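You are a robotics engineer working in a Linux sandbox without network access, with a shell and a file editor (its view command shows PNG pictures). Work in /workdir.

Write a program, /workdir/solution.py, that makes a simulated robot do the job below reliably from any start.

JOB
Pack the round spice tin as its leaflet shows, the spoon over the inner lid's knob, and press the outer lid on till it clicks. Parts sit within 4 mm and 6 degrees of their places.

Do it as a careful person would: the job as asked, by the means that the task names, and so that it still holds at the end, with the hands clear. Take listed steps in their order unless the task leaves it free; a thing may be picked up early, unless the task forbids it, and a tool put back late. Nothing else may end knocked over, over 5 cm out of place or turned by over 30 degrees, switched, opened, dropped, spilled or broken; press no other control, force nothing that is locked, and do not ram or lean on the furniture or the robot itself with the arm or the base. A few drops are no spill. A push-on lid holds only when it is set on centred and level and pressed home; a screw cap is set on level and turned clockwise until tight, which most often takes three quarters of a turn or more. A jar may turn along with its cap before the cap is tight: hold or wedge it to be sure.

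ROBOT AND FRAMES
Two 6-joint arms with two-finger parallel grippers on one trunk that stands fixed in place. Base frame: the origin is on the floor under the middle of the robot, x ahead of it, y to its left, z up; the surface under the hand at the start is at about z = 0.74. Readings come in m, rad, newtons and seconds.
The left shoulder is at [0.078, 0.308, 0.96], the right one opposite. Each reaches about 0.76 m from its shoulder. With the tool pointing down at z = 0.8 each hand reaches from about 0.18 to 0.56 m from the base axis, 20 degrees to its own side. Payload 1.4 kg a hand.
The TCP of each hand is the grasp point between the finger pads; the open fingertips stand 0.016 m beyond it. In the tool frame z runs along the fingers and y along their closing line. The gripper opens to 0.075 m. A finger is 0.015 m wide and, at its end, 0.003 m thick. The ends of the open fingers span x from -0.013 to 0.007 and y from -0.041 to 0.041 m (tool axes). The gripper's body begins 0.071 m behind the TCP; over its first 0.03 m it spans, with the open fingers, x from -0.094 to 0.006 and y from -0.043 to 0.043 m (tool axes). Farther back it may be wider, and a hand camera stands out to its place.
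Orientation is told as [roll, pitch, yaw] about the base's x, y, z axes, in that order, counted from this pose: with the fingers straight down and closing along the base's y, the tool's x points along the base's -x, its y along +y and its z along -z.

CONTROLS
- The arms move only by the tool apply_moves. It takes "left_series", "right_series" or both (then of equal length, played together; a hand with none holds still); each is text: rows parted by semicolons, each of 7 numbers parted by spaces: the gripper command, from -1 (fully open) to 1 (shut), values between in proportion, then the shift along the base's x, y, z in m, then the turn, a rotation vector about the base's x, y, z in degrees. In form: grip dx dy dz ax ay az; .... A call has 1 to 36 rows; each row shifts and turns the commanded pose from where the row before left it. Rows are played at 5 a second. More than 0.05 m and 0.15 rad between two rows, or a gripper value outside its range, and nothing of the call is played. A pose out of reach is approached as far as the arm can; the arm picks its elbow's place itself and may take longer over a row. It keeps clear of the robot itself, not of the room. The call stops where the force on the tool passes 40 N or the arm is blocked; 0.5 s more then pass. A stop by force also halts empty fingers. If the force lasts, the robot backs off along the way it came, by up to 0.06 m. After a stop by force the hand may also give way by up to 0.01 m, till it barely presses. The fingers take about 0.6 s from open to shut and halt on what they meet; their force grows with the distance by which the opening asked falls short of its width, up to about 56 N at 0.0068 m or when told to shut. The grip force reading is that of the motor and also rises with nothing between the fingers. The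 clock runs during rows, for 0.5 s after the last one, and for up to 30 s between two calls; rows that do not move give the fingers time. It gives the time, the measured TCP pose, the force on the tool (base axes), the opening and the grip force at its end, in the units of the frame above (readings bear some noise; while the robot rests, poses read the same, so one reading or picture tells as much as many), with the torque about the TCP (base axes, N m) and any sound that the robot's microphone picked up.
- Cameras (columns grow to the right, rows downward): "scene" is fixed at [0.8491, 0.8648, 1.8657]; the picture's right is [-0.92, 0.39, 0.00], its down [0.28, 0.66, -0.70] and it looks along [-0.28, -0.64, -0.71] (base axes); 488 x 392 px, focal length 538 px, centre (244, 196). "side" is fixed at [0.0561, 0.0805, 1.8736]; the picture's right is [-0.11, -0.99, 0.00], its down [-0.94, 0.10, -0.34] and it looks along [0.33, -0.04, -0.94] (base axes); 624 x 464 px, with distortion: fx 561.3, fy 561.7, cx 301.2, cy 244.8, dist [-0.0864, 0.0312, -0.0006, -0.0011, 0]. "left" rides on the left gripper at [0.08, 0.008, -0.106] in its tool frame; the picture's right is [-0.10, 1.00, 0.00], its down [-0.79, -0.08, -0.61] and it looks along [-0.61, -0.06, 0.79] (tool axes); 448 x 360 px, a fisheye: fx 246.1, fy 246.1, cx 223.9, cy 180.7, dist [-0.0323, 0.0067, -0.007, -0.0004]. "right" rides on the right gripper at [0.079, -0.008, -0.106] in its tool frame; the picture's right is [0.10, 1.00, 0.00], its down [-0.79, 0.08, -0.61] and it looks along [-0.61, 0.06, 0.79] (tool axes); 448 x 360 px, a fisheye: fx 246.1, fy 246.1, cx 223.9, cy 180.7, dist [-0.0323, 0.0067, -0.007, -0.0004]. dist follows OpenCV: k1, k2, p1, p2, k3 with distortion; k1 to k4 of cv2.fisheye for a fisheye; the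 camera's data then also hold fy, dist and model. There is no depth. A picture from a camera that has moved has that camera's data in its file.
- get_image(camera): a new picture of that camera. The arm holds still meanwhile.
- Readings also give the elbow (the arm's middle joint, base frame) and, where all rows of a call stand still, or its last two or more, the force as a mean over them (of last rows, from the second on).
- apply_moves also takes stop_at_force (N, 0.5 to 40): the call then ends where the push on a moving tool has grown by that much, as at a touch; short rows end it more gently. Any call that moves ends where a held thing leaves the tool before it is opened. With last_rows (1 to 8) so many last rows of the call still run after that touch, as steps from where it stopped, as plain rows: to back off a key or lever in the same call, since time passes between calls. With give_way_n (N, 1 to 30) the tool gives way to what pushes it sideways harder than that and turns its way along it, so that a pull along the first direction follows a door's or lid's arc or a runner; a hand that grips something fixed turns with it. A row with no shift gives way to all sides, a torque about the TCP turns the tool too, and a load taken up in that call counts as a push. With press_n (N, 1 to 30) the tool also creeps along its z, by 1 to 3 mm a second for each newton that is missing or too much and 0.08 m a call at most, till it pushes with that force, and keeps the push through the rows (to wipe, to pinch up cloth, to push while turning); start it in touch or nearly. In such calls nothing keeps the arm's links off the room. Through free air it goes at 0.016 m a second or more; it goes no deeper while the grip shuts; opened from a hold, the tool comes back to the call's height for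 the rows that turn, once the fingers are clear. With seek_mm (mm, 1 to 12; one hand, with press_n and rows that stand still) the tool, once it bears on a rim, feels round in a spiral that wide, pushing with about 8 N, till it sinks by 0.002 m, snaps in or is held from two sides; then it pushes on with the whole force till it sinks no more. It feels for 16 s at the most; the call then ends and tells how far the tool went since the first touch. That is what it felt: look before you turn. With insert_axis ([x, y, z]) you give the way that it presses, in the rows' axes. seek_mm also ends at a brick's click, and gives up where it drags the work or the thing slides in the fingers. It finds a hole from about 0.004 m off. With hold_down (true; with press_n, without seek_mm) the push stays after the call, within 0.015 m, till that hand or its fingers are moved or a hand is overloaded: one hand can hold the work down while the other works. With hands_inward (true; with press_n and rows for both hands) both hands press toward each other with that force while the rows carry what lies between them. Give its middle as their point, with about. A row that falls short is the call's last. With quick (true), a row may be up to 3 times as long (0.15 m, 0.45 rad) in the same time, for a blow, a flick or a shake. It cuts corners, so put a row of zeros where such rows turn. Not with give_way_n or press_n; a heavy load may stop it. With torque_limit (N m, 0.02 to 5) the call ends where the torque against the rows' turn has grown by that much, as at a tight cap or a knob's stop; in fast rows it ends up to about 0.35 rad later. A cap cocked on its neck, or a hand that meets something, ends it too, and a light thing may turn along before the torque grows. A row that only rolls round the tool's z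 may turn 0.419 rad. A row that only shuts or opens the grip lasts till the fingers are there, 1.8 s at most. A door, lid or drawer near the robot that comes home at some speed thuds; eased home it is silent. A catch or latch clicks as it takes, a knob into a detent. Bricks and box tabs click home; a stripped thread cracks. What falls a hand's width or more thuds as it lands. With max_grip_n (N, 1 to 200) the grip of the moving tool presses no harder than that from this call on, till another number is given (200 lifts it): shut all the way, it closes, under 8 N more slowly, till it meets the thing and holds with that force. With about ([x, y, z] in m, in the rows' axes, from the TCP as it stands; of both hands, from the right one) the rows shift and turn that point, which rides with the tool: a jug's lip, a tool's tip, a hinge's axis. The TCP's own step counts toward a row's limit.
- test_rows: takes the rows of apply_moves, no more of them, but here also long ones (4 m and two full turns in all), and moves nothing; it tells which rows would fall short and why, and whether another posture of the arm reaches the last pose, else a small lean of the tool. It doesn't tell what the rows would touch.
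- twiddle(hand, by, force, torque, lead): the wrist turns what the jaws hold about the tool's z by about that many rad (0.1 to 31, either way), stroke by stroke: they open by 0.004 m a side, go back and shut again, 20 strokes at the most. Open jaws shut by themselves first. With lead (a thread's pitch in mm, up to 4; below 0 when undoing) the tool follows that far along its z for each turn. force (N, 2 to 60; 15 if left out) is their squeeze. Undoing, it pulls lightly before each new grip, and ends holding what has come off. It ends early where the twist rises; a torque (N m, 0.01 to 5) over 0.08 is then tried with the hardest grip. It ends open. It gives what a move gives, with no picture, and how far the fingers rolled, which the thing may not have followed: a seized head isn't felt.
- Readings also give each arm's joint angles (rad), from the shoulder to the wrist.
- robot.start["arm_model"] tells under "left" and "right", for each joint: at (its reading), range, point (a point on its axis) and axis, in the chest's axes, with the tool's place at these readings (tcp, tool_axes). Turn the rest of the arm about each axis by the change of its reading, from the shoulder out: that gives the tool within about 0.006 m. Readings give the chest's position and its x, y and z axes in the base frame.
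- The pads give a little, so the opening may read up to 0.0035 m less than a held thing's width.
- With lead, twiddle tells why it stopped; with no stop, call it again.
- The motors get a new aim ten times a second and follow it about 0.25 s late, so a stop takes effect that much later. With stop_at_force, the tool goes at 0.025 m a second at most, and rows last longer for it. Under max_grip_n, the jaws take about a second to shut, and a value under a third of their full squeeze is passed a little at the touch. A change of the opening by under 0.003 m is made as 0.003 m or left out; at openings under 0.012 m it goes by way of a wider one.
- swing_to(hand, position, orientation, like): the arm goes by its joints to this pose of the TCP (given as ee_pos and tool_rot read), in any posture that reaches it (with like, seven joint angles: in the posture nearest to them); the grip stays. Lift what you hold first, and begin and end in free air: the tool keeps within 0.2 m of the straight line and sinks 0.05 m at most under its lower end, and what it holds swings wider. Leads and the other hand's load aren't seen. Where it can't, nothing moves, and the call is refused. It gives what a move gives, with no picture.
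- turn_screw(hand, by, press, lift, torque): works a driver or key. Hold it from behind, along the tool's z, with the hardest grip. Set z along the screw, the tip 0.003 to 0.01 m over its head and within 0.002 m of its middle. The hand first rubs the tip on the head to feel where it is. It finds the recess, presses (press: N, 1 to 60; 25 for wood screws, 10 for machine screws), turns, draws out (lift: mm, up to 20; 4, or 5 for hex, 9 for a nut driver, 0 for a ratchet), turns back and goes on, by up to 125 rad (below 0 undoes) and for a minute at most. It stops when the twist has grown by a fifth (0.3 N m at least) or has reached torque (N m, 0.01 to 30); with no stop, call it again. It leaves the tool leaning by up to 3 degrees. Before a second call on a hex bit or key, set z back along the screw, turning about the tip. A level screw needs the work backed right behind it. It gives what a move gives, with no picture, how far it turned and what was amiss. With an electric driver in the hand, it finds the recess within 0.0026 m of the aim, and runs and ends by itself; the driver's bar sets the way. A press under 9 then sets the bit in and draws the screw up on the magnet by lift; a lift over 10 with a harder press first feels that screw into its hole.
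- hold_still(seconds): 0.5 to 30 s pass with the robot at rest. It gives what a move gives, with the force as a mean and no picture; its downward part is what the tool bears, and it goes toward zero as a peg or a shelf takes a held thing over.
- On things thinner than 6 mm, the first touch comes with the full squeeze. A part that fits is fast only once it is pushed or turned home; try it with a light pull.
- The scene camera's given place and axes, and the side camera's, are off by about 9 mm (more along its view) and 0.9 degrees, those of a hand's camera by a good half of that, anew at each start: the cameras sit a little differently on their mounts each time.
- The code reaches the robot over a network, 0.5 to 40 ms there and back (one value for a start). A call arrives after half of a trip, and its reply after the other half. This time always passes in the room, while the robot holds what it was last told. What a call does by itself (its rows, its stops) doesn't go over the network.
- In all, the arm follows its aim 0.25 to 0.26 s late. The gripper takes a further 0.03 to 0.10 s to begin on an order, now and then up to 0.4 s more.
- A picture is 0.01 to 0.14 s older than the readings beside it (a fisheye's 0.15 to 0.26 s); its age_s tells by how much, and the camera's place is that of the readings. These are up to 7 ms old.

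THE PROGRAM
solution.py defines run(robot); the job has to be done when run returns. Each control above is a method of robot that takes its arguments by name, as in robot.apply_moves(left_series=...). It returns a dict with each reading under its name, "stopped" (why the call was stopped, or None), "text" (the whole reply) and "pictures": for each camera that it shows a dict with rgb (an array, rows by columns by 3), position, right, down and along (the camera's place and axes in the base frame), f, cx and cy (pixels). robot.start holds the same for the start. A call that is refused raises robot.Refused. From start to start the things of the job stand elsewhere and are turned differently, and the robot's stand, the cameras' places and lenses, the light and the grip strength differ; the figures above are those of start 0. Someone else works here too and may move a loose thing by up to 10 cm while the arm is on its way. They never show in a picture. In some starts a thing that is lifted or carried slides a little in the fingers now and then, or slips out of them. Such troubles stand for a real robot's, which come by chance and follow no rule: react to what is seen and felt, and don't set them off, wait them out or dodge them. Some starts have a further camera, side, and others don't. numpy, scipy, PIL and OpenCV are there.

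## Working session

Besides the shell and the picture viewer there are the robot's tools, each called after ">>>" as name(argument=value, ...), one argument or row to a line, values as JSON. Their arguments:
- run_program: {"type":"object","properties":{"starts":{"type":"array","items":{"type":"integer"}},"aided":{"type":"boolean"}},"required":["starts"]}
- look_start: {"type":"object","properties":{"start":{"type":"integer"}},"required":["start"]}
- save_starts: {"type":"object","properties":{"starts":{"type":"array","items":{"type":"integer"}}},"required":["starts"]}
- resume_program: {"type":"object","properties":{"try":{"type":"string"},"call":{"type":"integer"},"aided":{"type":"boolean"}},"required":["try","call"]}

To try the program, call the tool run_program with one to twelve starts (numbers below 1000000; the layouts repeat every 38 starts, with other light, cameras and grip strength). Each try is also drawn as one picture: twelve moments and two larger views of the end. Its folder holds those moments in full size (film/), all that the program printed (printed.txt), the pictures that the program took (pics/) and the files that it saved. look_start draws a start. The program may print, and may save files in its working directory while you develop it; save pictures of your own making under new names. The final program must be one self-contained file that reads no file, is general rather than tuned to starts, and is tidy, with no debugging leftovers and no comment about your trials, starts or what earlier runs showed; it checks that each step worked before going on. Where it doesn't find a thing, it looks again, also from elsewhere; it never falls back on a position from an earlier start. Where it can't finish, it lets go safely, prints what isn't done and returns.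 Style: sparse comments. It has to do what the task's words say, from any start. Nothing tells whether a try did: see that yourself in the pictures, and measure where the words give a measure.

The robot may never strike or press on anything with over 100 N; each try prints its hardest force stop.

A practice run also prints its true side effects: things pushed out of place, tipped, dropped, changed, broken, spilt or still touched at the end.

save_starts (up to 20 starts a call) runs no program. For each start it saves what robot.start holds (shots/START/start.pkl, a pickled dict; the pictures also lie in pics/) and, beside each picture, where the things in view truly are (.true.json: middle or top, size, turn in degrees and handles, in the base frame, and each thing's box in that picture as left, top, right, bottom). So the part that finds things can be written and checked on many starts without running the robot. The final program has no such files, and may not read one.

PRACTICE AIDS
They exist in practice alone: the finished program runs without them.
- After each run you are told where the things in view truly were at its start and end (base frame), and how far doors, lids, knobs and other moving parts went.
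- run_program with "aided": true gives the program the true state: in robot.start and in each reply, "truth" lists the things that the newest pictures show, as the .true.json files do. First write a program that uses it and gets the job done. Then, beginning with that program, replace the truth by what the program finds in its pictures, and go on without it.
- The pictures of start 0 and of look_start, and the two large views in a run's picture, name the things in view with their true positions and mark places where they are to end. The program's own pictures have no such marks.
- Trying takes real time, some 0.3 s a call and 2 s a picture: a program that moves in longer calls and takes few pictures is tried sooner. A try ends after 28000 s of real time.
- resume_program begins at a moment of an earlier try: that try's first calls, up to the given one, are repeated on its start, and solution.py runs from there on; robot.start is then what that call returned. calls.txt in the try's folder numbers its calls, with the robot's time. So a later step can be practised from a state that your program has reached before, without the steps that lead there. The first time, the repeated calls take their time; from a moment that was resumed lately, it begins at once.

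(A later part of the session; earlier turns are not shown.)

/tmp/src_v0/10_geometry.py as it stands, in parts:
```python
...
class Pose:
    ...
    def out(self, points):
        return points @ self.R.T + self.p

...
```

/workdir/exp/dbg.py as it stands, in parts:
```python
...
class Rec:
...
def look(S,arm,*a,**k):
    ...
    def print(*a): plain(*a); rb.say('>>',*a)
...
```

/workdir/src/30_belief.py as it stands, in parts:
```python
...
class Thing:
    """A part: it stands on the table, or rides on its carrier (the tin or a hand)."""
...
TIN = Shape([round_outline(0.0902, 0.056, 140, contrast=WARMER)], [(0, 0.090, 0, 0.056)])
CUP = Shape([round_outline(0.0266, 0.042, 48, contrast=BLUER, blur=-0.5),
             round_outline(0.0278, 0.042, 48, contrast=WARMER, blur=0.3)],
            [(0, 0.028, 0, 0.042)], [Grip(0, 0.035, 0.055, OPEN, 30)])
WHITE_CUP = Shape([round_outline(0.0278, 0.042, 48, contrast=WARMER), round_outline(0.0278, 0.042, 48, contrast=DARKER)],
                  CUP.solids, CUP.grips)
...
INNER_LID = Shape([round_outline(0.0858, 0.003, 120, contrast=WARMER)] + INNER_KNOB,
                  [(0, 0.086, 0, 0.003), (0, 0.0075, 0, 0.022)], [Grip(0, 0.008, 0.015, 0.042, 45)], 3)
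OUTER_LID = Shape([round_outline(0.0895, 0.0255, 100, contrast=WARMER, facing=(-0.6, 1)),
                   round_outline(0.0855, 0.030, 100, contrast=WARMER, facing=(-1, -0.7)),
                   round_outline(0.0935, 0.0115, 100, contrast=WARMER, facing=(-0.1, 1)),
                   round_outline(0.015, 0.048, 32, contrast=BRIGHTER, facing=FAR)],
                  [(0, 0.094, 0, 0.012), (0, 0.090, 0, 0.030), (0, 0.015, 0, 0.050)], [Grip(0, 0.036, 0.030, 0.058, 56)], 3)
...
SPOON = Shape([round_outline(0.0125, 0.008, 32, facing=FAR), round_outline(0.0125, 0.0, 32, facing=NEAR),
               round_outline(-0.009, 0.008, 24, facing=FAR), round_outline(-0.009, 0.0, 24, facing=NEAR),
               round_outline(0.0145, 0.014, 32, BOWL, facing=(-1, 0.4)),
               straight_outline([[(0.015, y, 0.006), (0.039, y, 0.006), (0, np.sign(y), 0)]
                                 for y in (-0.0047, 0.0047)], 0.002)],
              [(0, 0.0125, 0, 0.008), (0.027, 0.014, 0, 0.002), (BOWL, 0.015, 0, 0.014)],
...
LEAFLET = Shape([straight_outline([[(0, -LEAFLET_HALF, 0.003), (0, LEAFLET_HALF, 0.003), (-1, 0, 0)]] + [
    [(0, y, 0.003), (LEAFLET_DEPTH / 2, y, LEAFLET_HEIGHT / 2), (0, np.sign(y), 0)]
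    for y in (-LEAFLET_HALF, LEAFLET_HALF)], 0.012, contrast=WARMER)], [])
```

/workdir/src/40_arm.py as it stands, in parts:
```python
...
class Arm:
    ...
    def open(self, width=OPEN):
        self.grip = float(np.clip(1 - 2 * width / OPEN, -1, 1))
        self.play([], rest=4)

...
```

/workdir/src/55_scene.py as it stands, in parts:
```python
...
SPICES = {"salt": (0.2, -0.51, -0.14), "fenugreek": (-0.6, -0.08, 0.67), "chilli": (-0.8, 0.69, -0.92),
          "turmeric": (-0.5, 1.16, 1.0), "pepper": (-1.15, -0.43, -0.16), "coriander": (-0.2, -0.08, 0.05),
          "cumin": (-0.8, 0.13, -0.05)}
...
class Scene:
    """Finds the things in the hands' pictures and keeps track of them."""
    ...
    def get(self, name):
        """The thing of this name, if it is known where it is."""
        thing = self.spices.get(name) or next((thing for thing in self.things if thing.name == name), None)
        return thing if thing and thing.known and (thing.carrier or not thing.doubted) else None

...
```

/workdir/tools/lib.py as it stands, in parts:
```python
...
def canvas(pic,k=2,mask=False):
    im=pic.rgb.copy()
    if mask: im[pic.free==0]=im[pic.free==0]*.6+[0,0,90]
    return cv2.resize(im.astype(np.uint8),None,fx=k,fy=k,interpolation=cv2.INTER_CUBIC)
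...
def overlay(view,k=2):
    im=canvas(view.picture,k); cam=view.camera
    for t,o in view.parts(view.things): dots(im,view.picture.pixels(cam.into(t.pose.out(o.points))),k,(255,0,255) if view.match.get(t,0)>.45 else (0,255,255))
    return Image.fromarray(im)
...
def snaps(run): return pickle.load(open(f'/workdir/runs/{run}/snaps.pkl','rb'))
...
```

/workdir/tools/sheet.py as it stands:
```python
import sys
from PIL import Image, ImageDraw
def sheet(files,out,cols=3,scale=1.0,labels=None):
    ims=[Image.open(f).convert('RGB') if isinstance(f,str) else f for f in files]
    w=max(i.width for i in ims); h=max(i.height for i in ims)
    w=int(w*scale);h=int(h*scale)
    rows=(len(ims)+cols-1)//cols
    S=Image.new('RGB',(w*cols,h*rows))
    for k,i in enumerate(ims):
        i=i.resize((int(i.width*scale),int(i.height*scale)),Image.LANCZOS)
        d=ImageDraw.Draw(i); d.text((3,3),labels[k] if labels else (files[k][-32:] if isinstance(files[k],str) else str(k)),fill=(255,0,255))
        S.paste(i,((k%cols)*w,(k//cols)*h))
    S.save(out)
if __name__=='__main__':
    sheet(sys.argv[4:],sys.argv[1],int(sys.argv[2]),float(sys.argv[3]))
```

```bash
cd /workdir && cut -c1-170 runs/011_start9/trace.txt | sed 's/  */ /g' | tail -n +11
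```

```text
 23 r take<fetch salt est[-140.6 268.5 0.3] m0.85/-1.00 err[ 0.4 -0.5 0.3] t0 F[ -0.2 -2.8 0.3] w75.0 0.1s 
 25 r take<fetch salt est[-140.6 268.5 0.3] m0.83/-1.00 err[ 0.4 -0.5 0.3] t0 F[ 0.0 -0.1 0.1] w75.0 0.1s 
 30 r take<fetch salt est[-145.4 261.5 42.2] m0.66/-1.00 tilt3.4 err[ -0.4 -1.5 1.2] t3 F[ 1.2 0.0 -1.7] w54.9 0.1s 
 32 r insert salt est[ -3.1 0.5 60.6] m0.75/0.88 tilt1.5 err[ -0.1 -0.5 -0.4] t0 F[ 1.0 0.1 -0.9] w54.9 0.2s 
 37 r align<insert salt est[ 0.5 -0.7 63.6] m0.75/0.95 tilt0.1 err[ 0.5 0.3 -0.4] t1 F[ 0.6 -0.3 -1.7] w54.9 0.2s 
 41 r insert salt est[ 2.9 0.7 59.4] m0.72/0.95 tilt0.9 err[ 0.9 -0.3 0.4] t2 F[ 1.1 0.3 -0.5] w54.9 0.2s 
 46 r align<insert salt est[ -0.2 -0.8 62.2] m0.69/0.97 tilt0.2 err[ -0.2 0.2 0.2] t1 F[ -1.1 0.2 -1.6] w54.9 0.2s 
 50 r insert salt est[ 2.9 1.2 63.4] m0.67/0.93 tilt0.6 err[ -0.1 0.2 0.4] t2 F[ -0.5 -0.3 0.0] w54.9 0.2s 
 52 r align<insert salt est[ 1.3 0.4 61.8] m0.67/0.98 tilt0.4 err[ 0.3 0.4 0.8] t2 F[ 1.3 0.5 0.1] w54.9 0.2s 
 54 r align<insert salt est[ 0.8 0.2 54.4] m0.64/0.97 tilt0.9 err[ -0.2 0.2 0.4] t2 F[ 0.5 0.1 0.4] w54.9 0.2s 
 56 r insert salt est[ -0.1 2.2 33.2] m0.76/0.92 tilt0.7 err[ -0.1 0.2 0.2] t2 F[ 0.5 0.4 0.0] w54.9 0.2s 
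 58 r insert salt est[ -0.2 2.0 13.3] m0.76/0.81 tilt0.7 err[ -0.2 0.0 0.3] t2 F[ -0.6 0.2 0.4] w54.9 0.2s 
 64 r release salt est[ -1.9 0.8 4.3] m0.54/0.96 err[ -0.9 -0.2 0.3] t0 F[ 0.3 0.6 -0.9] w60.9 0.2s 
 64 PLAN fenugreek left cost 5.7 pitch 8 turned -17 yaw -66 x 0.000 spot [0.27 0.085 0.74 ]
 68 l take<fetch fenug est[ 33.8 242.8 0.5] m0.96/0.85 err[ -1.2 -0.2 0.5] t0 F[ -3.2 1.0 1.1] w75.0 0.2s 
 70 l take<fetch fenug est[ 33.9 242.9 0.5] m0.19/0.85 err[-51.1 37.9 0.5] t0 F[ 0.0 -1.0 0.9] w75.0 0.6s ?fenug:0.19
 70 >> fenugreek: it is no longer where it was
 73 r survey<locate<fetch fenug est[ 33.9 242.9 0.4] m0.08/0.99 err[-51.1 37.9 0.4] t0 F[ -1.6 -0.3 -0.8] w60.9 0.3s 
 75 r survey<locate<fetch fenug est[ 33.7 242.9 0.4] m-1.00/1.00 err[-51.3 37.9 0.4] t0 F[ 1.5 0.9 1.2] w60.9 0.4s 
 77 r survey<locate<fetch fenug est[ 33.6 242.9 0.4] m0.10/0.92 err[-51.4 37.9 0.4] t0 F[ 0.0 -0.5 -0.3] w60.9 0.4s 
 80 l survey<locate<fetch fenug est[ 33.6 242.9 0.4] m0.02/0.97 err[-51.4 37.9 0.4] t0 F[ -1.3 1.5 -1.5] w75.0 0.3s 
 82 l survey<locate<fetch fenug est[ 83.4 206.0 0.2] m0.77/0.90 err[ -1.6 1.0 0.2] t0 F[ -1.7 1.9 -1.1] w75.0 0.6s 
 84 l survey<locate<fetch fenug est[ 83.3 205.6 0.2] m0.92/0.82 err[ -1.7 0.6 0.2] t0 F[ -2.7 0.5 -0.8] w75.0 0.5s 
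 84 PLAN fenugreek left cost 6.2 pitch 20 turned -29 yaw -66 x 0.000 spot [0.27 0.085 0.74 ]
 87 l take<fetch fenug est[ 83.4 205.4 0.2] m0.98/0.78 err[ -1.6 0.4 0.2] t0 F[ -1.8 0.6 0.0] w75.0 0.2s 
 89 l take<fetch fenug est[ 83.5 205.4 0.1] m0.88/0.84 err[ -1.5 0.4 0.1] t0 F[ 1.4 0.0 1.3] w75.0 0.2s 
 95 l take<fetch fenug est[ 74.6 206.4 49.3] m0.82/0.81 tilt1.3 err[ -1.4 -0.6 2.3] t2 F[ 0.4 0.8 -1.6] w54.4 0.2s 
 97 l set_down<fetch fenug est[-202.1 161.6 58.1] m0.97/0.75 tilt0.3 err[ -0.1 -1.4 2.1] t1 F[ 0.1 0.5 0.5] w54.4 0.2s 
103 l release<set_down<fetch fenug est[-206.7 158.0 0.1] m0.94/0.92 err[ -0.7 -1.0 0.1] t0 F[ 0.5 -0.1 -0.2] w72.5 0.2s 
103 PLAN fenugreek right cost 2.3 pitch 8 turned 61 yaw 101 x 0.000 spot None
107 r take<fetch fenug est[-206.9 158.4 0.3] m1.00/0.91 err[ -0.9 -0.6 0.3] t0 F[ -1.1 -2.7 -0.6] w74.8 0.1s 
109 r take<fetch fenug est[-207.0 158.6 0.4] m0.85/1.00 err[ -1.0 -0.4 0.4] t0 F[ -0.1 -0.6 1.4] w74.8 0.1s 
114 r take<fetch fenug est[-208.6 154.2 52.5] m0.85/0.88 tilt0.3 err[ -0.6 0.2 3.5] t2 F[ 0.0 -0.5 -1.9] w53.6 0.1s 
115 !! stopped in row 11 (right hand): the held thing left the tool; the commanded pose is now the measured one ['stopped in row 11 (right hand): the held thing left the 
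115 >> fenugreek: the right arm was stopped on its way (stopped in row 11 (right hand): the held thing left the tool; the commanded pose is now the measured one)
118 r inspect<locate<recover fenug est[-26.6 -7.6 0.2] m0.23/0.92 err[ 15.4 -48.6 -3.8] t0 F[ 1.2 1.0 -0.4] w74.8 0.7s ?salt:0.25 ?fenug:0.23
120 r inspect<locate<recover fenug est[-42.1 43.7 0.2] m0.90/0.87 err[ -0.1 2.7 -3.8] t0 F[ -1.1 -0.6 0.0] w74.8 0.8s ?salt:0.15
122 r inspect<locate<recover fenug est[-41.5 41.3 0.2] m0.78/0.93 err[ 0.5 0.3 -3.8] t0 F[ 0.4 -0.5 0.4] w74.8 0.7s 
122 PLAN fenugreek right cost 5.4 pitch 0 turned -45 yaw 101 x 0.000 spot None
125 r take<fetch fenug est[-41.6 40.9 0.2] m0.57/0.86 err[ 0.4 -0.1 -3.8] t0 F[ 0.4 -1.1 1.1] w74.8 0.2s 
127 r take<fetch fenug est[-41.0 38.9 0.3] m0.95/0.79 err[ 1.0 -2.1 -3.7] t0 F[ -0.1 0.4 1.1] w74.8 0.5s 
130 !! stopped in row 8 (right hand): the held thing left the tool; the commanded pose is now the measured one ['stopped in row 8 (right hand): the held thing left the to
130 >> fenugreek: it slipped from the fingers
133 r inspect<locate<recover fenug est[-48.2 30.4 0.3] m0.94/0.99 err[ 1.8 1.4 -3.7] t0 F[ 1.2 1.9 -0.1] w74.8 0.6s ?salt:0.22
135 r inspect<locate<recover fenug est[-48.7 30.4 0.3] m0.75/0.87 err[ 1.3 1.4 -3.7] t0 F[ -1.3 -1.2 -0.3] w74.8 0.6s ?salt:0.35
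135 PLAN fenugreek right cost 5.6 pitch 0 turned -35 yaw 101 x 0.000 spot None
138 r take<fetch fenug est[-48.8 27.8 0.3] m0.88/0.90 err[ 1.2 -1.2 -3.7] t0 F[ 0.4 0.7 -0.3] w74.8 0.4s 
140 r take<fetch fenug est[-48.7 27.7 0.3] m0.90/0.88 err[ 1.3 -1.3 -3.7] t0 F[ 0.2 0.1 1.5] w74.8 0.2s 
146 r take<fetch fenug est[-52.4 25.2 51.2] m0.70/0.87 tilt2.2 err[ 0.6 -0.8 -0.8] t2 F[ -0.9 0.5 -1.3] w54.0 0.2s 
148 r insert fenug est[ 8.8 -53.0 54.1] m0.74/0.84 tilt2.0 err[ -2.2 2.0 0.1] t3 F[ 0.4 1.1 0.3] w54.0 0.2s 
153 r align<insert fenug est[ 18.4 -55.3 65.3] m0.76/0.88 tilt0.7 err[ -0.6 2.7 -0.7] t1 F[ 3.0 1.5 -0.9] w54.0 0.2s 
159 r align<insert fenug est[ 21.3 -55.8 51.5] m0.85/0.84 tilt0.3 err[ -0.7 2.2 -0.5] t1 F[ -0.5 -0.3 0.3] w54.0 0.4s ?salt:0.05
164 r align<insert fenug est[ 18.8 -54.4 51.1] m0.79/0.86 tilt0.0 err[ -1.2 1.6 -0.9] t2 F[ 1.0 1.5 -0.7] w54.0 0.3s ?salt:0.00
168 r insert fenug est[ 18.7 -54.3 55.9] m0.79/0.86 tilt0.1 err[ -0.3 2.7 -0.1] t2 F[ 3.1 1.4 -0.7] w54.0 0.2s 
171 r align<insert fenug est[ 19.4 -53.9 63.2] m0.76/0.85 tilt0.0 err[ -0.6 2.1 -0.8] t2 F[ 0.8 -0.1 -2.1] w54.0 0.2s 
175 r align<insert fenug est[ 18.5 -54.4 52.9] m0.82/0.85 tilt0.3 err[ -0.5 1.6 -1.1] t1 F[ 2.1 0.3 -0.6] w54.0 0.2s 
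179 r insert fenug est[ 17.6 -55.2 57.2] m0.79/0.87 tilt0.1 err[ -0.4 1.8 -0.8] t2 F[ 1.4 0.5 0.1] w54.0 0.2s 
184 r align<insert fenug est[ 18.6 -54.5 65.5] m0.79/0.93 tilt0.4 err[ -0.4 2.5 -0.5] t2 F[ 1.7 1.1 -1.0] w54.0 0.2s 
188 r align<insert fenug est[ 17.3 -55.4 55.0] m0.82/0.86 tilt0.2 err[ -0.7 1.6 -1.0] t2 F[ -1.1 -0.5 0.1] w54.0 0.2s 
192 r insert fenug est[ 17.7 -55.2 57.2] m0.79/0.88 tilt0.1 err[ -1.3 1.8 -0.8] t2 F[ 1.6 0.9 -1.1] w54.0 0.2s 
195 r align<insert fenug est[ 18.5 -54.6 62.1] m0.82/0.89 tilt0.2 err[ -0.5 2.4 -0.9] t2 F[ 0.7 1.1 -0.7] w54.0 0.2s 
199 r align<insert fenug est[ 18.3 -54.8 52.4] m0.79/0.84 tilt0.3 err[ -0.7 2.2 -1.6] t2 F[ 1.3 0.7 0.2] w54.0 0.4s 
203 r insert fenug est[ 19.2 -54.4 56.5] m0.82/0.88 tilt0.1 err[ -0.8 1.6 -0.5] t2 F[ 1.8 0.7 0.2] w54.0 0.4s ?salt:0.17
203 >> fenugreek: it does not go in
205 r set_down<recover fenug est[-201.7 159.3 62.4] m0.82/-1.00 tilt0.7 err[ -1.7 2.3 0.4] t2 F[ 0.7 0.2 -0.8] w54.0 0.1s 
211 r release<set_down<recov fenug est[-205.5 159.6 0.4] m1.00/-1.00 err[ -2.5 0.6 0.4] t0 F[ 1.3 0.6 -0.4] w71.8 0.1s 
211 PLAN fenugreek right cost 2.3 pitch 8 turned 61 yaw 101 x 0.000 spot None
214 r take<fetch fenug est[-205.3 159.6 0.5] m1.00/1.00 err[ -2.3 0.6 0.5] t0 F[ 1.2 2.3 -0.9] w74.8 0.1s 
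216 r take<fetch fenug est[-205.3 159.6 0.5] m0.92/1.00 err[ -2.3 0.6 0.5] t0 F[ 0.4 0.0 0.5] w74.8 0.1s 
222 r take<fetch fenug est[-207.3 155.5 56.5] m0.94/0.95 tilt0.4 err[ -3.3 0.5 4.5] t2 F[ 0.5 0.7 -1.6] w53.9 0.2s 
224 r insert fenug est[ 17.8 -54.1 71.7] m0.64/0.88 tilt0.7 err[ -0.2 0.9 3.7] t2 F[ -1.1 -0.5 1.0] w53.9 0.2s 
228 r align<insert fenug est[ 17.6 -54.4 60.6] m0.61/0.90 tilt0.3 err[ -0.4 0.6 3.6] t2 F[ -2.5 -1.0 0.2] w53.9 0.2s 
231 r align<insert fenug est[ 18.6 -56.0 49.6] m0.85/0.84 tilt0.5 err[ -0.4 0.0 2.6] t2 F[ 0.0 0.4 0.0] w53.9 0.4s ?salt:0.08
235 r insert fenug est[ 16.1 -57.2 57.5] m0.73/0.88 tilt1.7 err[ -0.9 -0.2 3.5] t2 F[ 2.5 1.2 -1.0] w53.9 0.3s 
238 r align<insert fenug est[ 17.6 -56.3 62.0] m0.64/0.87 tilt0.4 err[ -1.4 0.7 3.0] t2 F[ 0.9 0.6 -1.1] w53.9 0.2s 
240 r align<insert fenug est[ 18.2 -56.0 55.0] m0.67/0.86 tilt0.2 err[ -0.8 -0.0 3.0] t2 F[ 1.5 0.8 -0.3] w53.9 0.4s ?salt:0.10
244 r insert fenug est[ 21.9 -54.2 59.5] m0.73/0.89 tilt0.8 err[ -1.1 0.8 2.5] t2 F[ 1.5 0.9 -0.1] w53.9 0.3s 
249 r align<insert fenug est[ 18.8 -54.5 66.9] m0.69/0.90 tilt0.2 err[ -1.2 0.5 2.9] t2 F[ -0.5 1.0 -1.2] w53.9 0.2s 
253 r insert fenug est[ 17.1 -55.3 59.5] m0.72/0.87 tilt0.4 err[ -1.9 0.7 2.5] t2 F[ 0.8 -0.5 0.1] w53.9 0.2s 
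256 r align<insert fenug est[ 17.4 -55.0 60.2] m0.84/0.90 tilt0.6 err[ -1.6 0.0 2.2] t2 F[ 1.2 0.2 -0.9] w53.9 0.2s 
261 r align<insert fenug est[ 17.3 -54.9 54.7] m0.88/0.88 tilt0.6 err[ -1.7 0.1 1.7] t1 F[ -1.6 -0.4 -0.9] w53.9 0.2s 
265 r insert fenug est[ 21.9 -53.2 59.2] m0.81/0.87 tilt0.1 err[ -2.1 0.8 2.2] t2 F[ 0.8 0.2 -0.2] w53.9 0.2s 
265 >> fenugreek: it does not go in
267 r set_down<recover fenug est[-207.1 161.2 62.8] m0.94/-1.00 tilt1.1 err[ -3.1 1.2 2.8] t1 F[ 0.5 -0.1 -0.4] w53.9 0.1s 
276 r release<set_down<recov fenug est[-204.2 160.6 0.4] m0.96/-1.00 err[ -2.2 0.6 0.4] t0 F[ -0.6 -0.7 -0.4] w71.4 0.1s 
276 >> ERR inn 253.7 out 313.5 spo 152.8 sal 4.5 fen 312.3 chi 264.8 tur 128.1 pep 360.7 cor 356.2 cum 234.3 spoonyaw 49.0 z 0 0 0
276 >> calls 277 pics 81 t 380 cpu 35
```

```bash
cd /workdir && sed 's/  */ /g; s/ F\[[^]]*\]//; s/ [0-9.]*s\( \|$\)/ /' runs/011_start2/trace.txt | cut -c1-130 | awk '$1>=185' | head -75
```

```text
187 r align<insert turme est[-54.7 13.8 64.4] m0.77/0.78 tilt0.7 err[ -0.7 -0.2 1.4] t1 w54.8 
192 r align<insert turme est[-55.3 13.2 63.5] m0.77/0.79 tilt0.6 err[ -0.3 0.2 1.5] t1 w54.8 
195 r align<insert turme est[-56.6 13.3 52.0] m0.71/0.79 tilt0.6 err[ -0.6 0.3 1.0] t0 w54.8 
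197 r insert turme est[-55.7 13.5 29.4] m0.77/0.85 tilt0.5 err[ -0.7 0.5 0.4] t0 w54.8 
199 r insert turme est[-56.3 11.8 11.4] m0.69/0.96 tilt0.8 err[ -0.3 -0.2 0.4] t1 w54.8 
204 r release turme est[-56.9 11.7 4.1] m0.86/0.79 err[ 0.1 -0.3 0.1] t0 w60.8 
204 PLAN pepper right cost 3.8 pitch 15 turned 66 yaw 97 x 0.000 spot None
207 r take<fetch peppe est[-188.3 219.4 0.0] m0.90/-1.00 err[ -0.3 -0.6 0.0] t0 w74.8 
209 r take<fetch peppe est[-188.3 219.4 0.0] m0.90/-1.00 err[ -0.3 -0.6 0.0] t0 w74.8 
214 !! stopped in row 8 (right hand): the held thing left the tool; the commanded pose is now the measured one ['stopped in row 8 
214 >> pepper: it slipped from the fingers
217 r inspect<locate<recover peppe est[-210.5 182.5 0.2] m1.00/0.94 err[ -1.5 -0.5 0.2] t0 w74.8 
219 r inspect<locate<recover peppe est[-210.4 182.2 0.2] m0.98/-1.00 err[ -1.4 -0.8 0.2] t0 w74.8 
219 PLAN pepper right cost 5.8 pitch 0 turned 26 yaw 107 x 0.000 spot None
222 r take<fetch peppe est[-210.3 182.3 0.2] m1.00/0.46 err[ -1.3 -0.7 0.2] t0 w74.8 
224 r take<fetch peppe est[-210.3 182.3 0.2] m0.98/0.44 err[ -1.3 -0.7 0.2] t0 w74.8 
229 r take<fetch peppe est[-212.0 178.1 53.2] m0.94/0.55 tilt2.1 err[ -2.0 -0.9 1.2] t2 w53.2 
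231 r insert peppe est[-22.4 50.9 55.6] m0.82/0.81 tilt1.3 err[ -0.4 -0.1 1.6] t3 w53.2 ?salt:0.15
233 r align<insert peppe est[-17.5 54.8 60.1] m0.89/0.87 tilt0.5 err[ 0.5 -0.2 2.1] t2 w53.2 ?salt:0.17
236 r align<insert peppe est[-17.2 55.7 52.1] m0.80/0.88 tilt0.6 err[ -0.2 0.7 1.1] t2 w53.2 ?salt:0.17
240 r insert peppe est[-16.8 56.4 57.9] m0.77/0.86 tilt0.8 err[ 0.2 0.4 0.9] t2 w53.2 ?salt:0.12
243 r align<insert peppe est[-16.6 56.6 61.8] m0.77/0.91 tilt0.6 err[ 0.4 0.6 0.8] t1 w53.2 ?salt:0.17
247 r align<insert peppe est[-17.2 56.4 53.3] m0.80/0.84 tilt0.6 err[ -0.2 0.4 0.3] t1 w53.2 ?salt:0.17
249 r insert peppe est[-16.1 57.7 35.1] m0.89/0.92 tilt1.4 err[ -0.1 0.7 0.1] t1 w53.2 ?salt:0.11
251 r insert peppe est[-19.9 53.3 11.4] m1.00/0.92 tilt0.9 err[ 0.1 0.3 0.4] t2 w53.2 ?salt:0.11
259 r release peppe est[-15.9 52.6 4.0] m1.00/0.94 err[ 0.1 0.6 -0.0] t0 w59.2 ?salt:0.42
259 PLAN coriander left cost 6.2 pitch 15 turned -18 yaw -46 x 0.000 spot [0.315 0.04 0.74 ]
263 l take<fetch coria est[ 75.6 219.5 0.5] m0.79/1.00 err[ -0.4 1.5 0.5] t0 w75.2 
265 l take<fetch coria est[ 75.6 219.5 0.5] m0.81/0.86 err[ -0.4 1.5 0.5] t0 w75.2 
274 l take<fetch coria est[ 69.0 219.8 57.7] m0.97/1.00 tilt0.3 err[ -1.0 1.8 2.7] t1 w54.0 
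276 l set_down<fetch coria est[-133.3 111.1 59.6] m0.88/0.80 tilt0.7 err[ -0.3 1.1 2.6] t1 w54.0 
284 l release<set_down<fetch coria est[-133.4 111.4 0.2] m0.96/0.74 err[ -0.4 1.4 0.2] t0 w72.0 
284 PLAN coriander right cost 3.0 pitch 20 turned 43 yaw 32 x 0.000 spot None
288 r take<fetch coria est[-133.3 111.2 -0.0] m0.92/0.69 err[ -0.3 1.2 -0.0] t0 w75.2 
290 r take<fetch coria est[-133.4 111.2 0.0] m0.69/0.51 err[ -0.4 1.2 0.0] t0 w75.2 
296 r take<fetch coria est[-139.2 104.4 55.0] m1.00/0.74 tilt0.5 err[ -1.2 0.4 3.0] t2 w54.0 
298 r insert coria est[ 38.6 43.6 69.5] m1.00/0.88 tilt0.5 err[ -0.4 0.6 2.5] t1 w54.0 
300 r align<insert coria est[ 37.8 43.1 66.0] m0.97/0.93 tilt0.6 err[ -0.2 0.1 3.0] t1 w54.0 
302 r align<insert coria est[ 38.1 43.2 52.3] m0.97/0.79 tilt0.6 err[ -0.9 0.2 3.3] t1 w54.0 
304 r insert coria est[ 39.2 44.1 30.3] m0.97/0.73 tilt0.5 err[ -0.8 0.1 2.3] t1 w54.0 
306 r insert coria est[ 39.0 42.7 12.5] m0.64/0.59 tilt0.5 err[ -1.0 -0.3 2.5] t1 w54.0 
314 r release coria est[ 39.9 43.5 4.1] m0.92/0.65 err[ -0.1 0.5 0.1] t0 w60.0 
314 PLAN cumin left cost 9.9 pitch 8 turned -1 yaw -46 x 0.000 spot [0.315 0.04 0.74 ]
318 l take<fetch cumin est[ 6.9 363.8 0.4] m0.98/0.72 err[ -1.1 0.8 0.4] t0 w74.8 
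320 l take<fetch cumin est[ 6.9 363.7 0.5] m0.94/-1.00 err[ -1.1 0.7 0.5] t0 w74.8 
326 l take<fetch cumin est[ -0.5 363.2 58.2] m0.94/0.76 tilt0.2 err[ -0.5 1.2 4.2] t2 w53.6 
328 l set_down<fetch cumin est[-131.8 112.1 60.7] m0.79/0.63 tilt0.6 err[ 0.2 1.1 2.7] t1 w53.6 
334 l release<set_down<fetch cumin est[-134.1 112.2 0.2] m0.94/0.91 err[ -0.1 1.2 0.2] t0 w71.6 
334 PLAN cumin right cost 6.7 pitch 15 turned 43 yaw -14 x 0.000 spot None
338 r take<fetch cumin est[-133.9 112.0 -0.0] m0.96/0.65 err[ 0.1 1.0 -0.0] t0 w75.2 
340 r take<fetch cumin est[-134.1 112.0 0.0] m0.83/0.56 err[ -0.1 1.0 0.0] t0 w75.2 
344 !! stopped in row 8 (right hand): the held thing left the tool; the commanded pose is now the measured one ['stopped in row 8 
344 >> cumin: it slipped from the fingers
347 r inspect<locate<recover cumin est[-136.8 109.2 0.2] m0.12/0.71 err[ 8.2 9.2 7.2] t87 w74.8 ?cumin:0.12
349 r inspect<locate<recover cumin est[-136.8 109.2 0.2] m0.19/0.66 err[ 8.2 9.2 7.2] t87 w74.8 ?cumin:0.19
351 r inspect<locate<recover cumin est[-136.9 109.2 0.2] m0.10/0.79 err[ 8.1 9.2 7.2] t87 w74.8 ?coria:0.44 ?cumin:0.10
353 r survey<locate<recover cumin est[-136.8 109.2 0.2] m0.40/0.55 err[ 8.2 9.2 7.2] t87 w74.8 
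355 r survey<locate<recover cumin est[-136.8 109.2 0.2] m-1.00/0.04 err[ 8.2 9.2 7.2] t87 w74.8 ?outer:0.00
357 r survey<locate<recover cumin est[-136.8 109.2 0.2] m0.31/0.82 err[ 8.2 9.2 7.2] t87 w74.8 ?cumin:0.31
359 r survey<locate<recover cumin est[-136.7 109.2 0.2] m0.33/0.76 err[ 8.3 9.2 7.2] t87 w74.8 ?cumin:0.33
362 l survey<locate<recover cumin est[-136.7 109.2 0.2] m0.19/0.89 err[ 8.3 9.2 7.2] t87 w71.6 ?cumin:0.19
364 l survey<locate<recover cumin est[-136.7 109.2 0.2] m0.44/0.92 err[ 8.3 9.2 7.2] t87 w71.6 ?cumin:0.44
366 l survey<locate<recover cumin est[-136.7 109.2 0.2] m-1.00/1.00 err[ 8.3 9.2 7.2] t87 w71.6 
368 l survey<locate<recover cumin est[-136.7 109.2 0.2] m-1.00/0.96 err[ 8.3 9.2 7.2] t87 w71.6 
370 l survey<locate<recover cumin est[-136.7 109.2 0.2] m0.23/0.96 err[ 8.3 9.2 7.2] t87 w71.6 ?coria:0.45 ?cumin:0.23
373 r survey<locate<recover cumin est[-141.9 91.8 0.2] m0.65/0.78 err[ 3.1 -8.2 7.2] t87 w74.8 
375 r survey<locate<recover cumin est[-141.9 91.8 0.2] m-1.00/0.06 err[ 3.1 -8.2 7.2] t87 w74.8 ?tin:0.06 ?outer:0.03 ?coria:0.06 
378 l survey<locate<recover cumin est[-141.9 91.8 0.2] m0.19/0.74 err[ 3.1 -8.2 7.2] t87 w71.6 ?cumin:0.19
380 l survey<locate<recover cumin est[-141.9 91.7 0.2] m0.15/0.98 err[ 3.1 -8.3 7.2] t87 w71.6 ?turme:0.23 ?coria:0.44 ?cumin:0.15
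382 l survey<locate<recover cumin est[-141.9 91.7 0.2] m0.25/0.86 err[ 3.1 -8.3 7.2] t87 w71.6 ?turme:0.23 ?cumin:0.25
385 r survey<locate<recover cumin est[-141.9 91.7 0.2] m0.44/0.71 err[ 3.1 -8.3 7.2] t87 w74.8 
387 r survey<locate<recover cumin est[-141.9 91.7 0.2] m-1.00/0.00 err[ 3.1 -8.3 7.2] t87 w74.8 
390 l survey<locate<recover cumin est[-141.9 91.7 0.2] m0.15/0.95 err[ 3.1 -8.3 7.2] t87 w71.6 ?cumin:0.15
392 l survey<locate<recover cumin est[-141.9 91.7 0.2] m0.15/0.94 err[ 3.1 -8.3 7.2] t87 w71.6 ?cumin:0.15
394 l survey<locate<recover cumin est[-141.9 91.7 0.2] m-1.00/0.94 err[ 3.1 -8.3 7.2] t87 w71.6 
```

View /workdir/runs/011_start2/film.png

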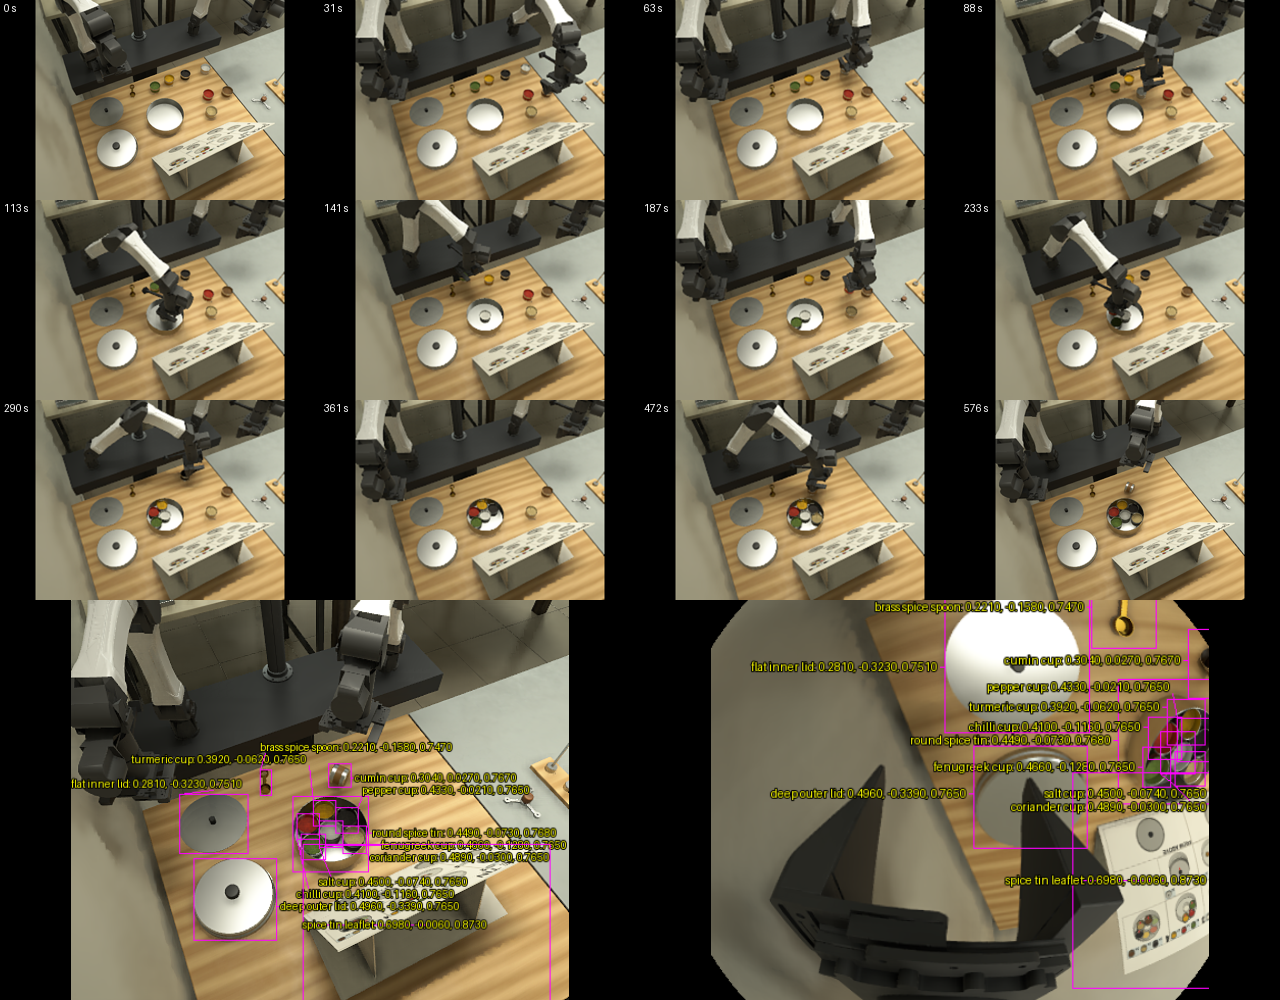

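```bash
cd /workdir/tools && cat >> lib.py <<'EOF'
SH={'tin':TIN,'cup':CUP,'white':WHITE_CUP,'inner':INNER_LID,'outer':OUTER_LID,'spoon':SPOON,'leaflet':LEAFLET}
_logs={}
def log(run):
    if run not in _logs: _logs[run]=pickle.load(open(f'/workdir/runs/{run}/log.pkl','rb'))
    return _logs[run]
def reply(run,call):
    r=dict(log(run)[call][2]); r['pictures']={c:{**p,'rgb':np.array(Image.open(f'/workdir/runs/{run}/pics/{call:03d}_{c}.png').convert('RGB'))} for c,p in r['pictures'].items()}; return r
class Replay:
    def __init__(s,st): s.start=st
    def get_image(s,camera): return s.reply
def scene_of(run,sn):
    rb=Replay(reply(run,0)); S=Scene(rb); B=S.belief; B.mean,B.covariance,B.slots=sn['mean'].copy(),sn['cov'].copy(),dict(sn['slots']); rb.reply=reply(run,sn['call']); by=dict(S.arms); by.update({t.name:t for t in S.things+[S.leaflet]})
    for d in sn['things']:
        if d['key'] not in by: c=by[d['key']]=Thing(B,d['key'],SH[d['shape']]); S.cups.append(c); S.things.append(c)
    for d in sn['things']:
        t=by[d['key']]; t.rest=d['rest'] and Pose(*d['rest']); t.carrier=by.get(d['carrier']); t.doubted,t.sightings,t.colours=d['doubted'],d['sightings'],list(d['colours'])
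        if d['name'] in SPICES: S.spices[d['name']]=t
    for h,d in sn['arms'].items():
        a=S.arms[h]; a.q,a.lag,a.width,a.mount,a.reading,a.load=d['q'],d['lag'],d['width'],Pose(*d['mount']),Pose(*d['reading']),by.get(d['load']); a.target=a.pose
    S.numbers=itertools.count(1000); return S,S.arms[sn['hand']]
def snap(run,call): return next(s for s in snaps(run) if s['call']>=call)
EOF
cat > show.py <<'EOF'
"""show.py [-r raw] RUN:call,call ...  -> view/a.png (current code replayed on the stored state)"""
from lib import *
ims=[];labs=[]; raw='-r' in sys.argv
for a in sys.argv[1:]:
    if a[0]=='-': continue
    run,calls=a.split(':'); SN=snaps(run)
    for c in calls.split(','):
        sn=next(s for s in SN if s['call']>=int(c)); S,arm=scene_of(run,sn); v=S.look(arm,'-s' in sys.argv); nm={c:n for n,c in S.spices.items()}
        ims.append(Image.fromarray(canvas(v.picture)) if raw else overlay(v)); labs.append(f"{run}:{sn['call']}")
        print(labs[-1],' '.join('%s %.2f/%.1f'%(nm.get(t,t.name)[:5],m,v.share[t]) for t,m in v.match.items()))
cols=2 if len(ims)<=4 else 3; sheet(ims,'/workdir/view/a.png',cols,.8 if cols==2 else .6,labs)
EOF
python3 -c "
from lib import *
for run in ('011_start2','011_start9','011_start5'):
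    L=log(run); out=[]
    for i,(n,k,r) in enumerate(L):
        if 'max_grip_n' in k:
            h='left' if 'left_series' in k else 'right'; r2=L[i+1][2]
            out.append('%d %.1f/%.0f>%.1f%s'%(i,r[h+'_grip_width']*1000,r[h+'_gripper_force'],r2[h+'_grip_width']*1000,'!' if r2['stopped'] else ''))
    print(run,' | '.join(out))
"; python3 show.py -r 011_start2:340,347,349,351,209,217
```

```text
011_start2 35 53.6/26>53.6 | 52 54.4/31>54.4 | 89 54.8/26>54.8 | 124 53.2/27>53.2 | 142 53.6/26>53.6 | 178 54.8/27>54.8 | 213 54.0/25>34.8! | 227 53.2/26>53.2 | 272 54.0/26>54.0 | 294 54.0/26>54.0 | 324 53.6/27>53.6 | 343 54.0/28>6.0!
011_start9 28 54.9/27>54.9 | 93 54.4/27>54.4 | 112 53.6/28>53.6 | 129 53.9/28>34.0! | 144 54.0/27>54.0 | 220 53.9/28>53.9
011_start5 35 54.4/29>54.4 | 69 53.3/30>53.3 | 100 53.3/29>53.3 | 120 54.0/28>54.0 | 149 54.0/29>54.0 | 174 54.7/30>54.7 | 205 54.4/30>54.4 | 234 54.0/30>54.0 | 262 54.7/28>54.7 | 289 14.8/38>14.8 | 312 23.0/28>23.0 | 335 9.0/42>9.0 | 386 31.0/51>31.0
011_start2:340 tin 0.00/0.4 turme 0.10/1.0 coria 0.02/1.0 chill 0.17/0.2 peppe 0.02/1.0 salt 0.00/0.7 cumin 0.25/1.0Traceback (most recent call last):
  File "/workdir/tools/show.py", line 8, in <module>
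    sn=next(s for s in SN if s['call']>=int(c)); S,arm=scene_of(run,sn); v=S.look(arm,'-s' in sys.argv); nm={c:n for n,c in S.spices.items()}
                                                       ~~~~~~~~^^^^^^^^
  File "/workdir/tools/lib.py", line 71, in scene_of
    rb=Replay(reply(run,0)); S=Scene(rb); B=S.belief; B.mean,B.covariance,B.slots=sn['mean'].copy(),sn['cov'].copy(),dict(sn['slots']); rb.reply=reply(run,sn['call']); by=dict(S.arms); by.update({t.name:t for t in S.things+[S.leaflet]})
                                                                                                                                                 ~~~~~^^^^^^^^^^^^^^^^
  File "/workdir/tools/lib.py", line 66, in reply
    r=dict(log(run)[call][2]); r['pictures']={c:{**p,'rgb':np.array(Image.open(f'/workdir/runs/{run}/pics/{call:03d}_{c}.png').convert('RGB'))} for c,p in r['pictures'].items()}; return r
                                                                    ~~~~~~~~~~^^^^^^^^^^^^^^^^^^^^^^^^^^^^^^^^^^^^^^^^^^^^^^^^
    fp = builtins.open(filename, "rb")
FileNotFoundError: [Errno 2] No such file or directory: '/workdir/runs/011_start2/pics/347_right.png'
```

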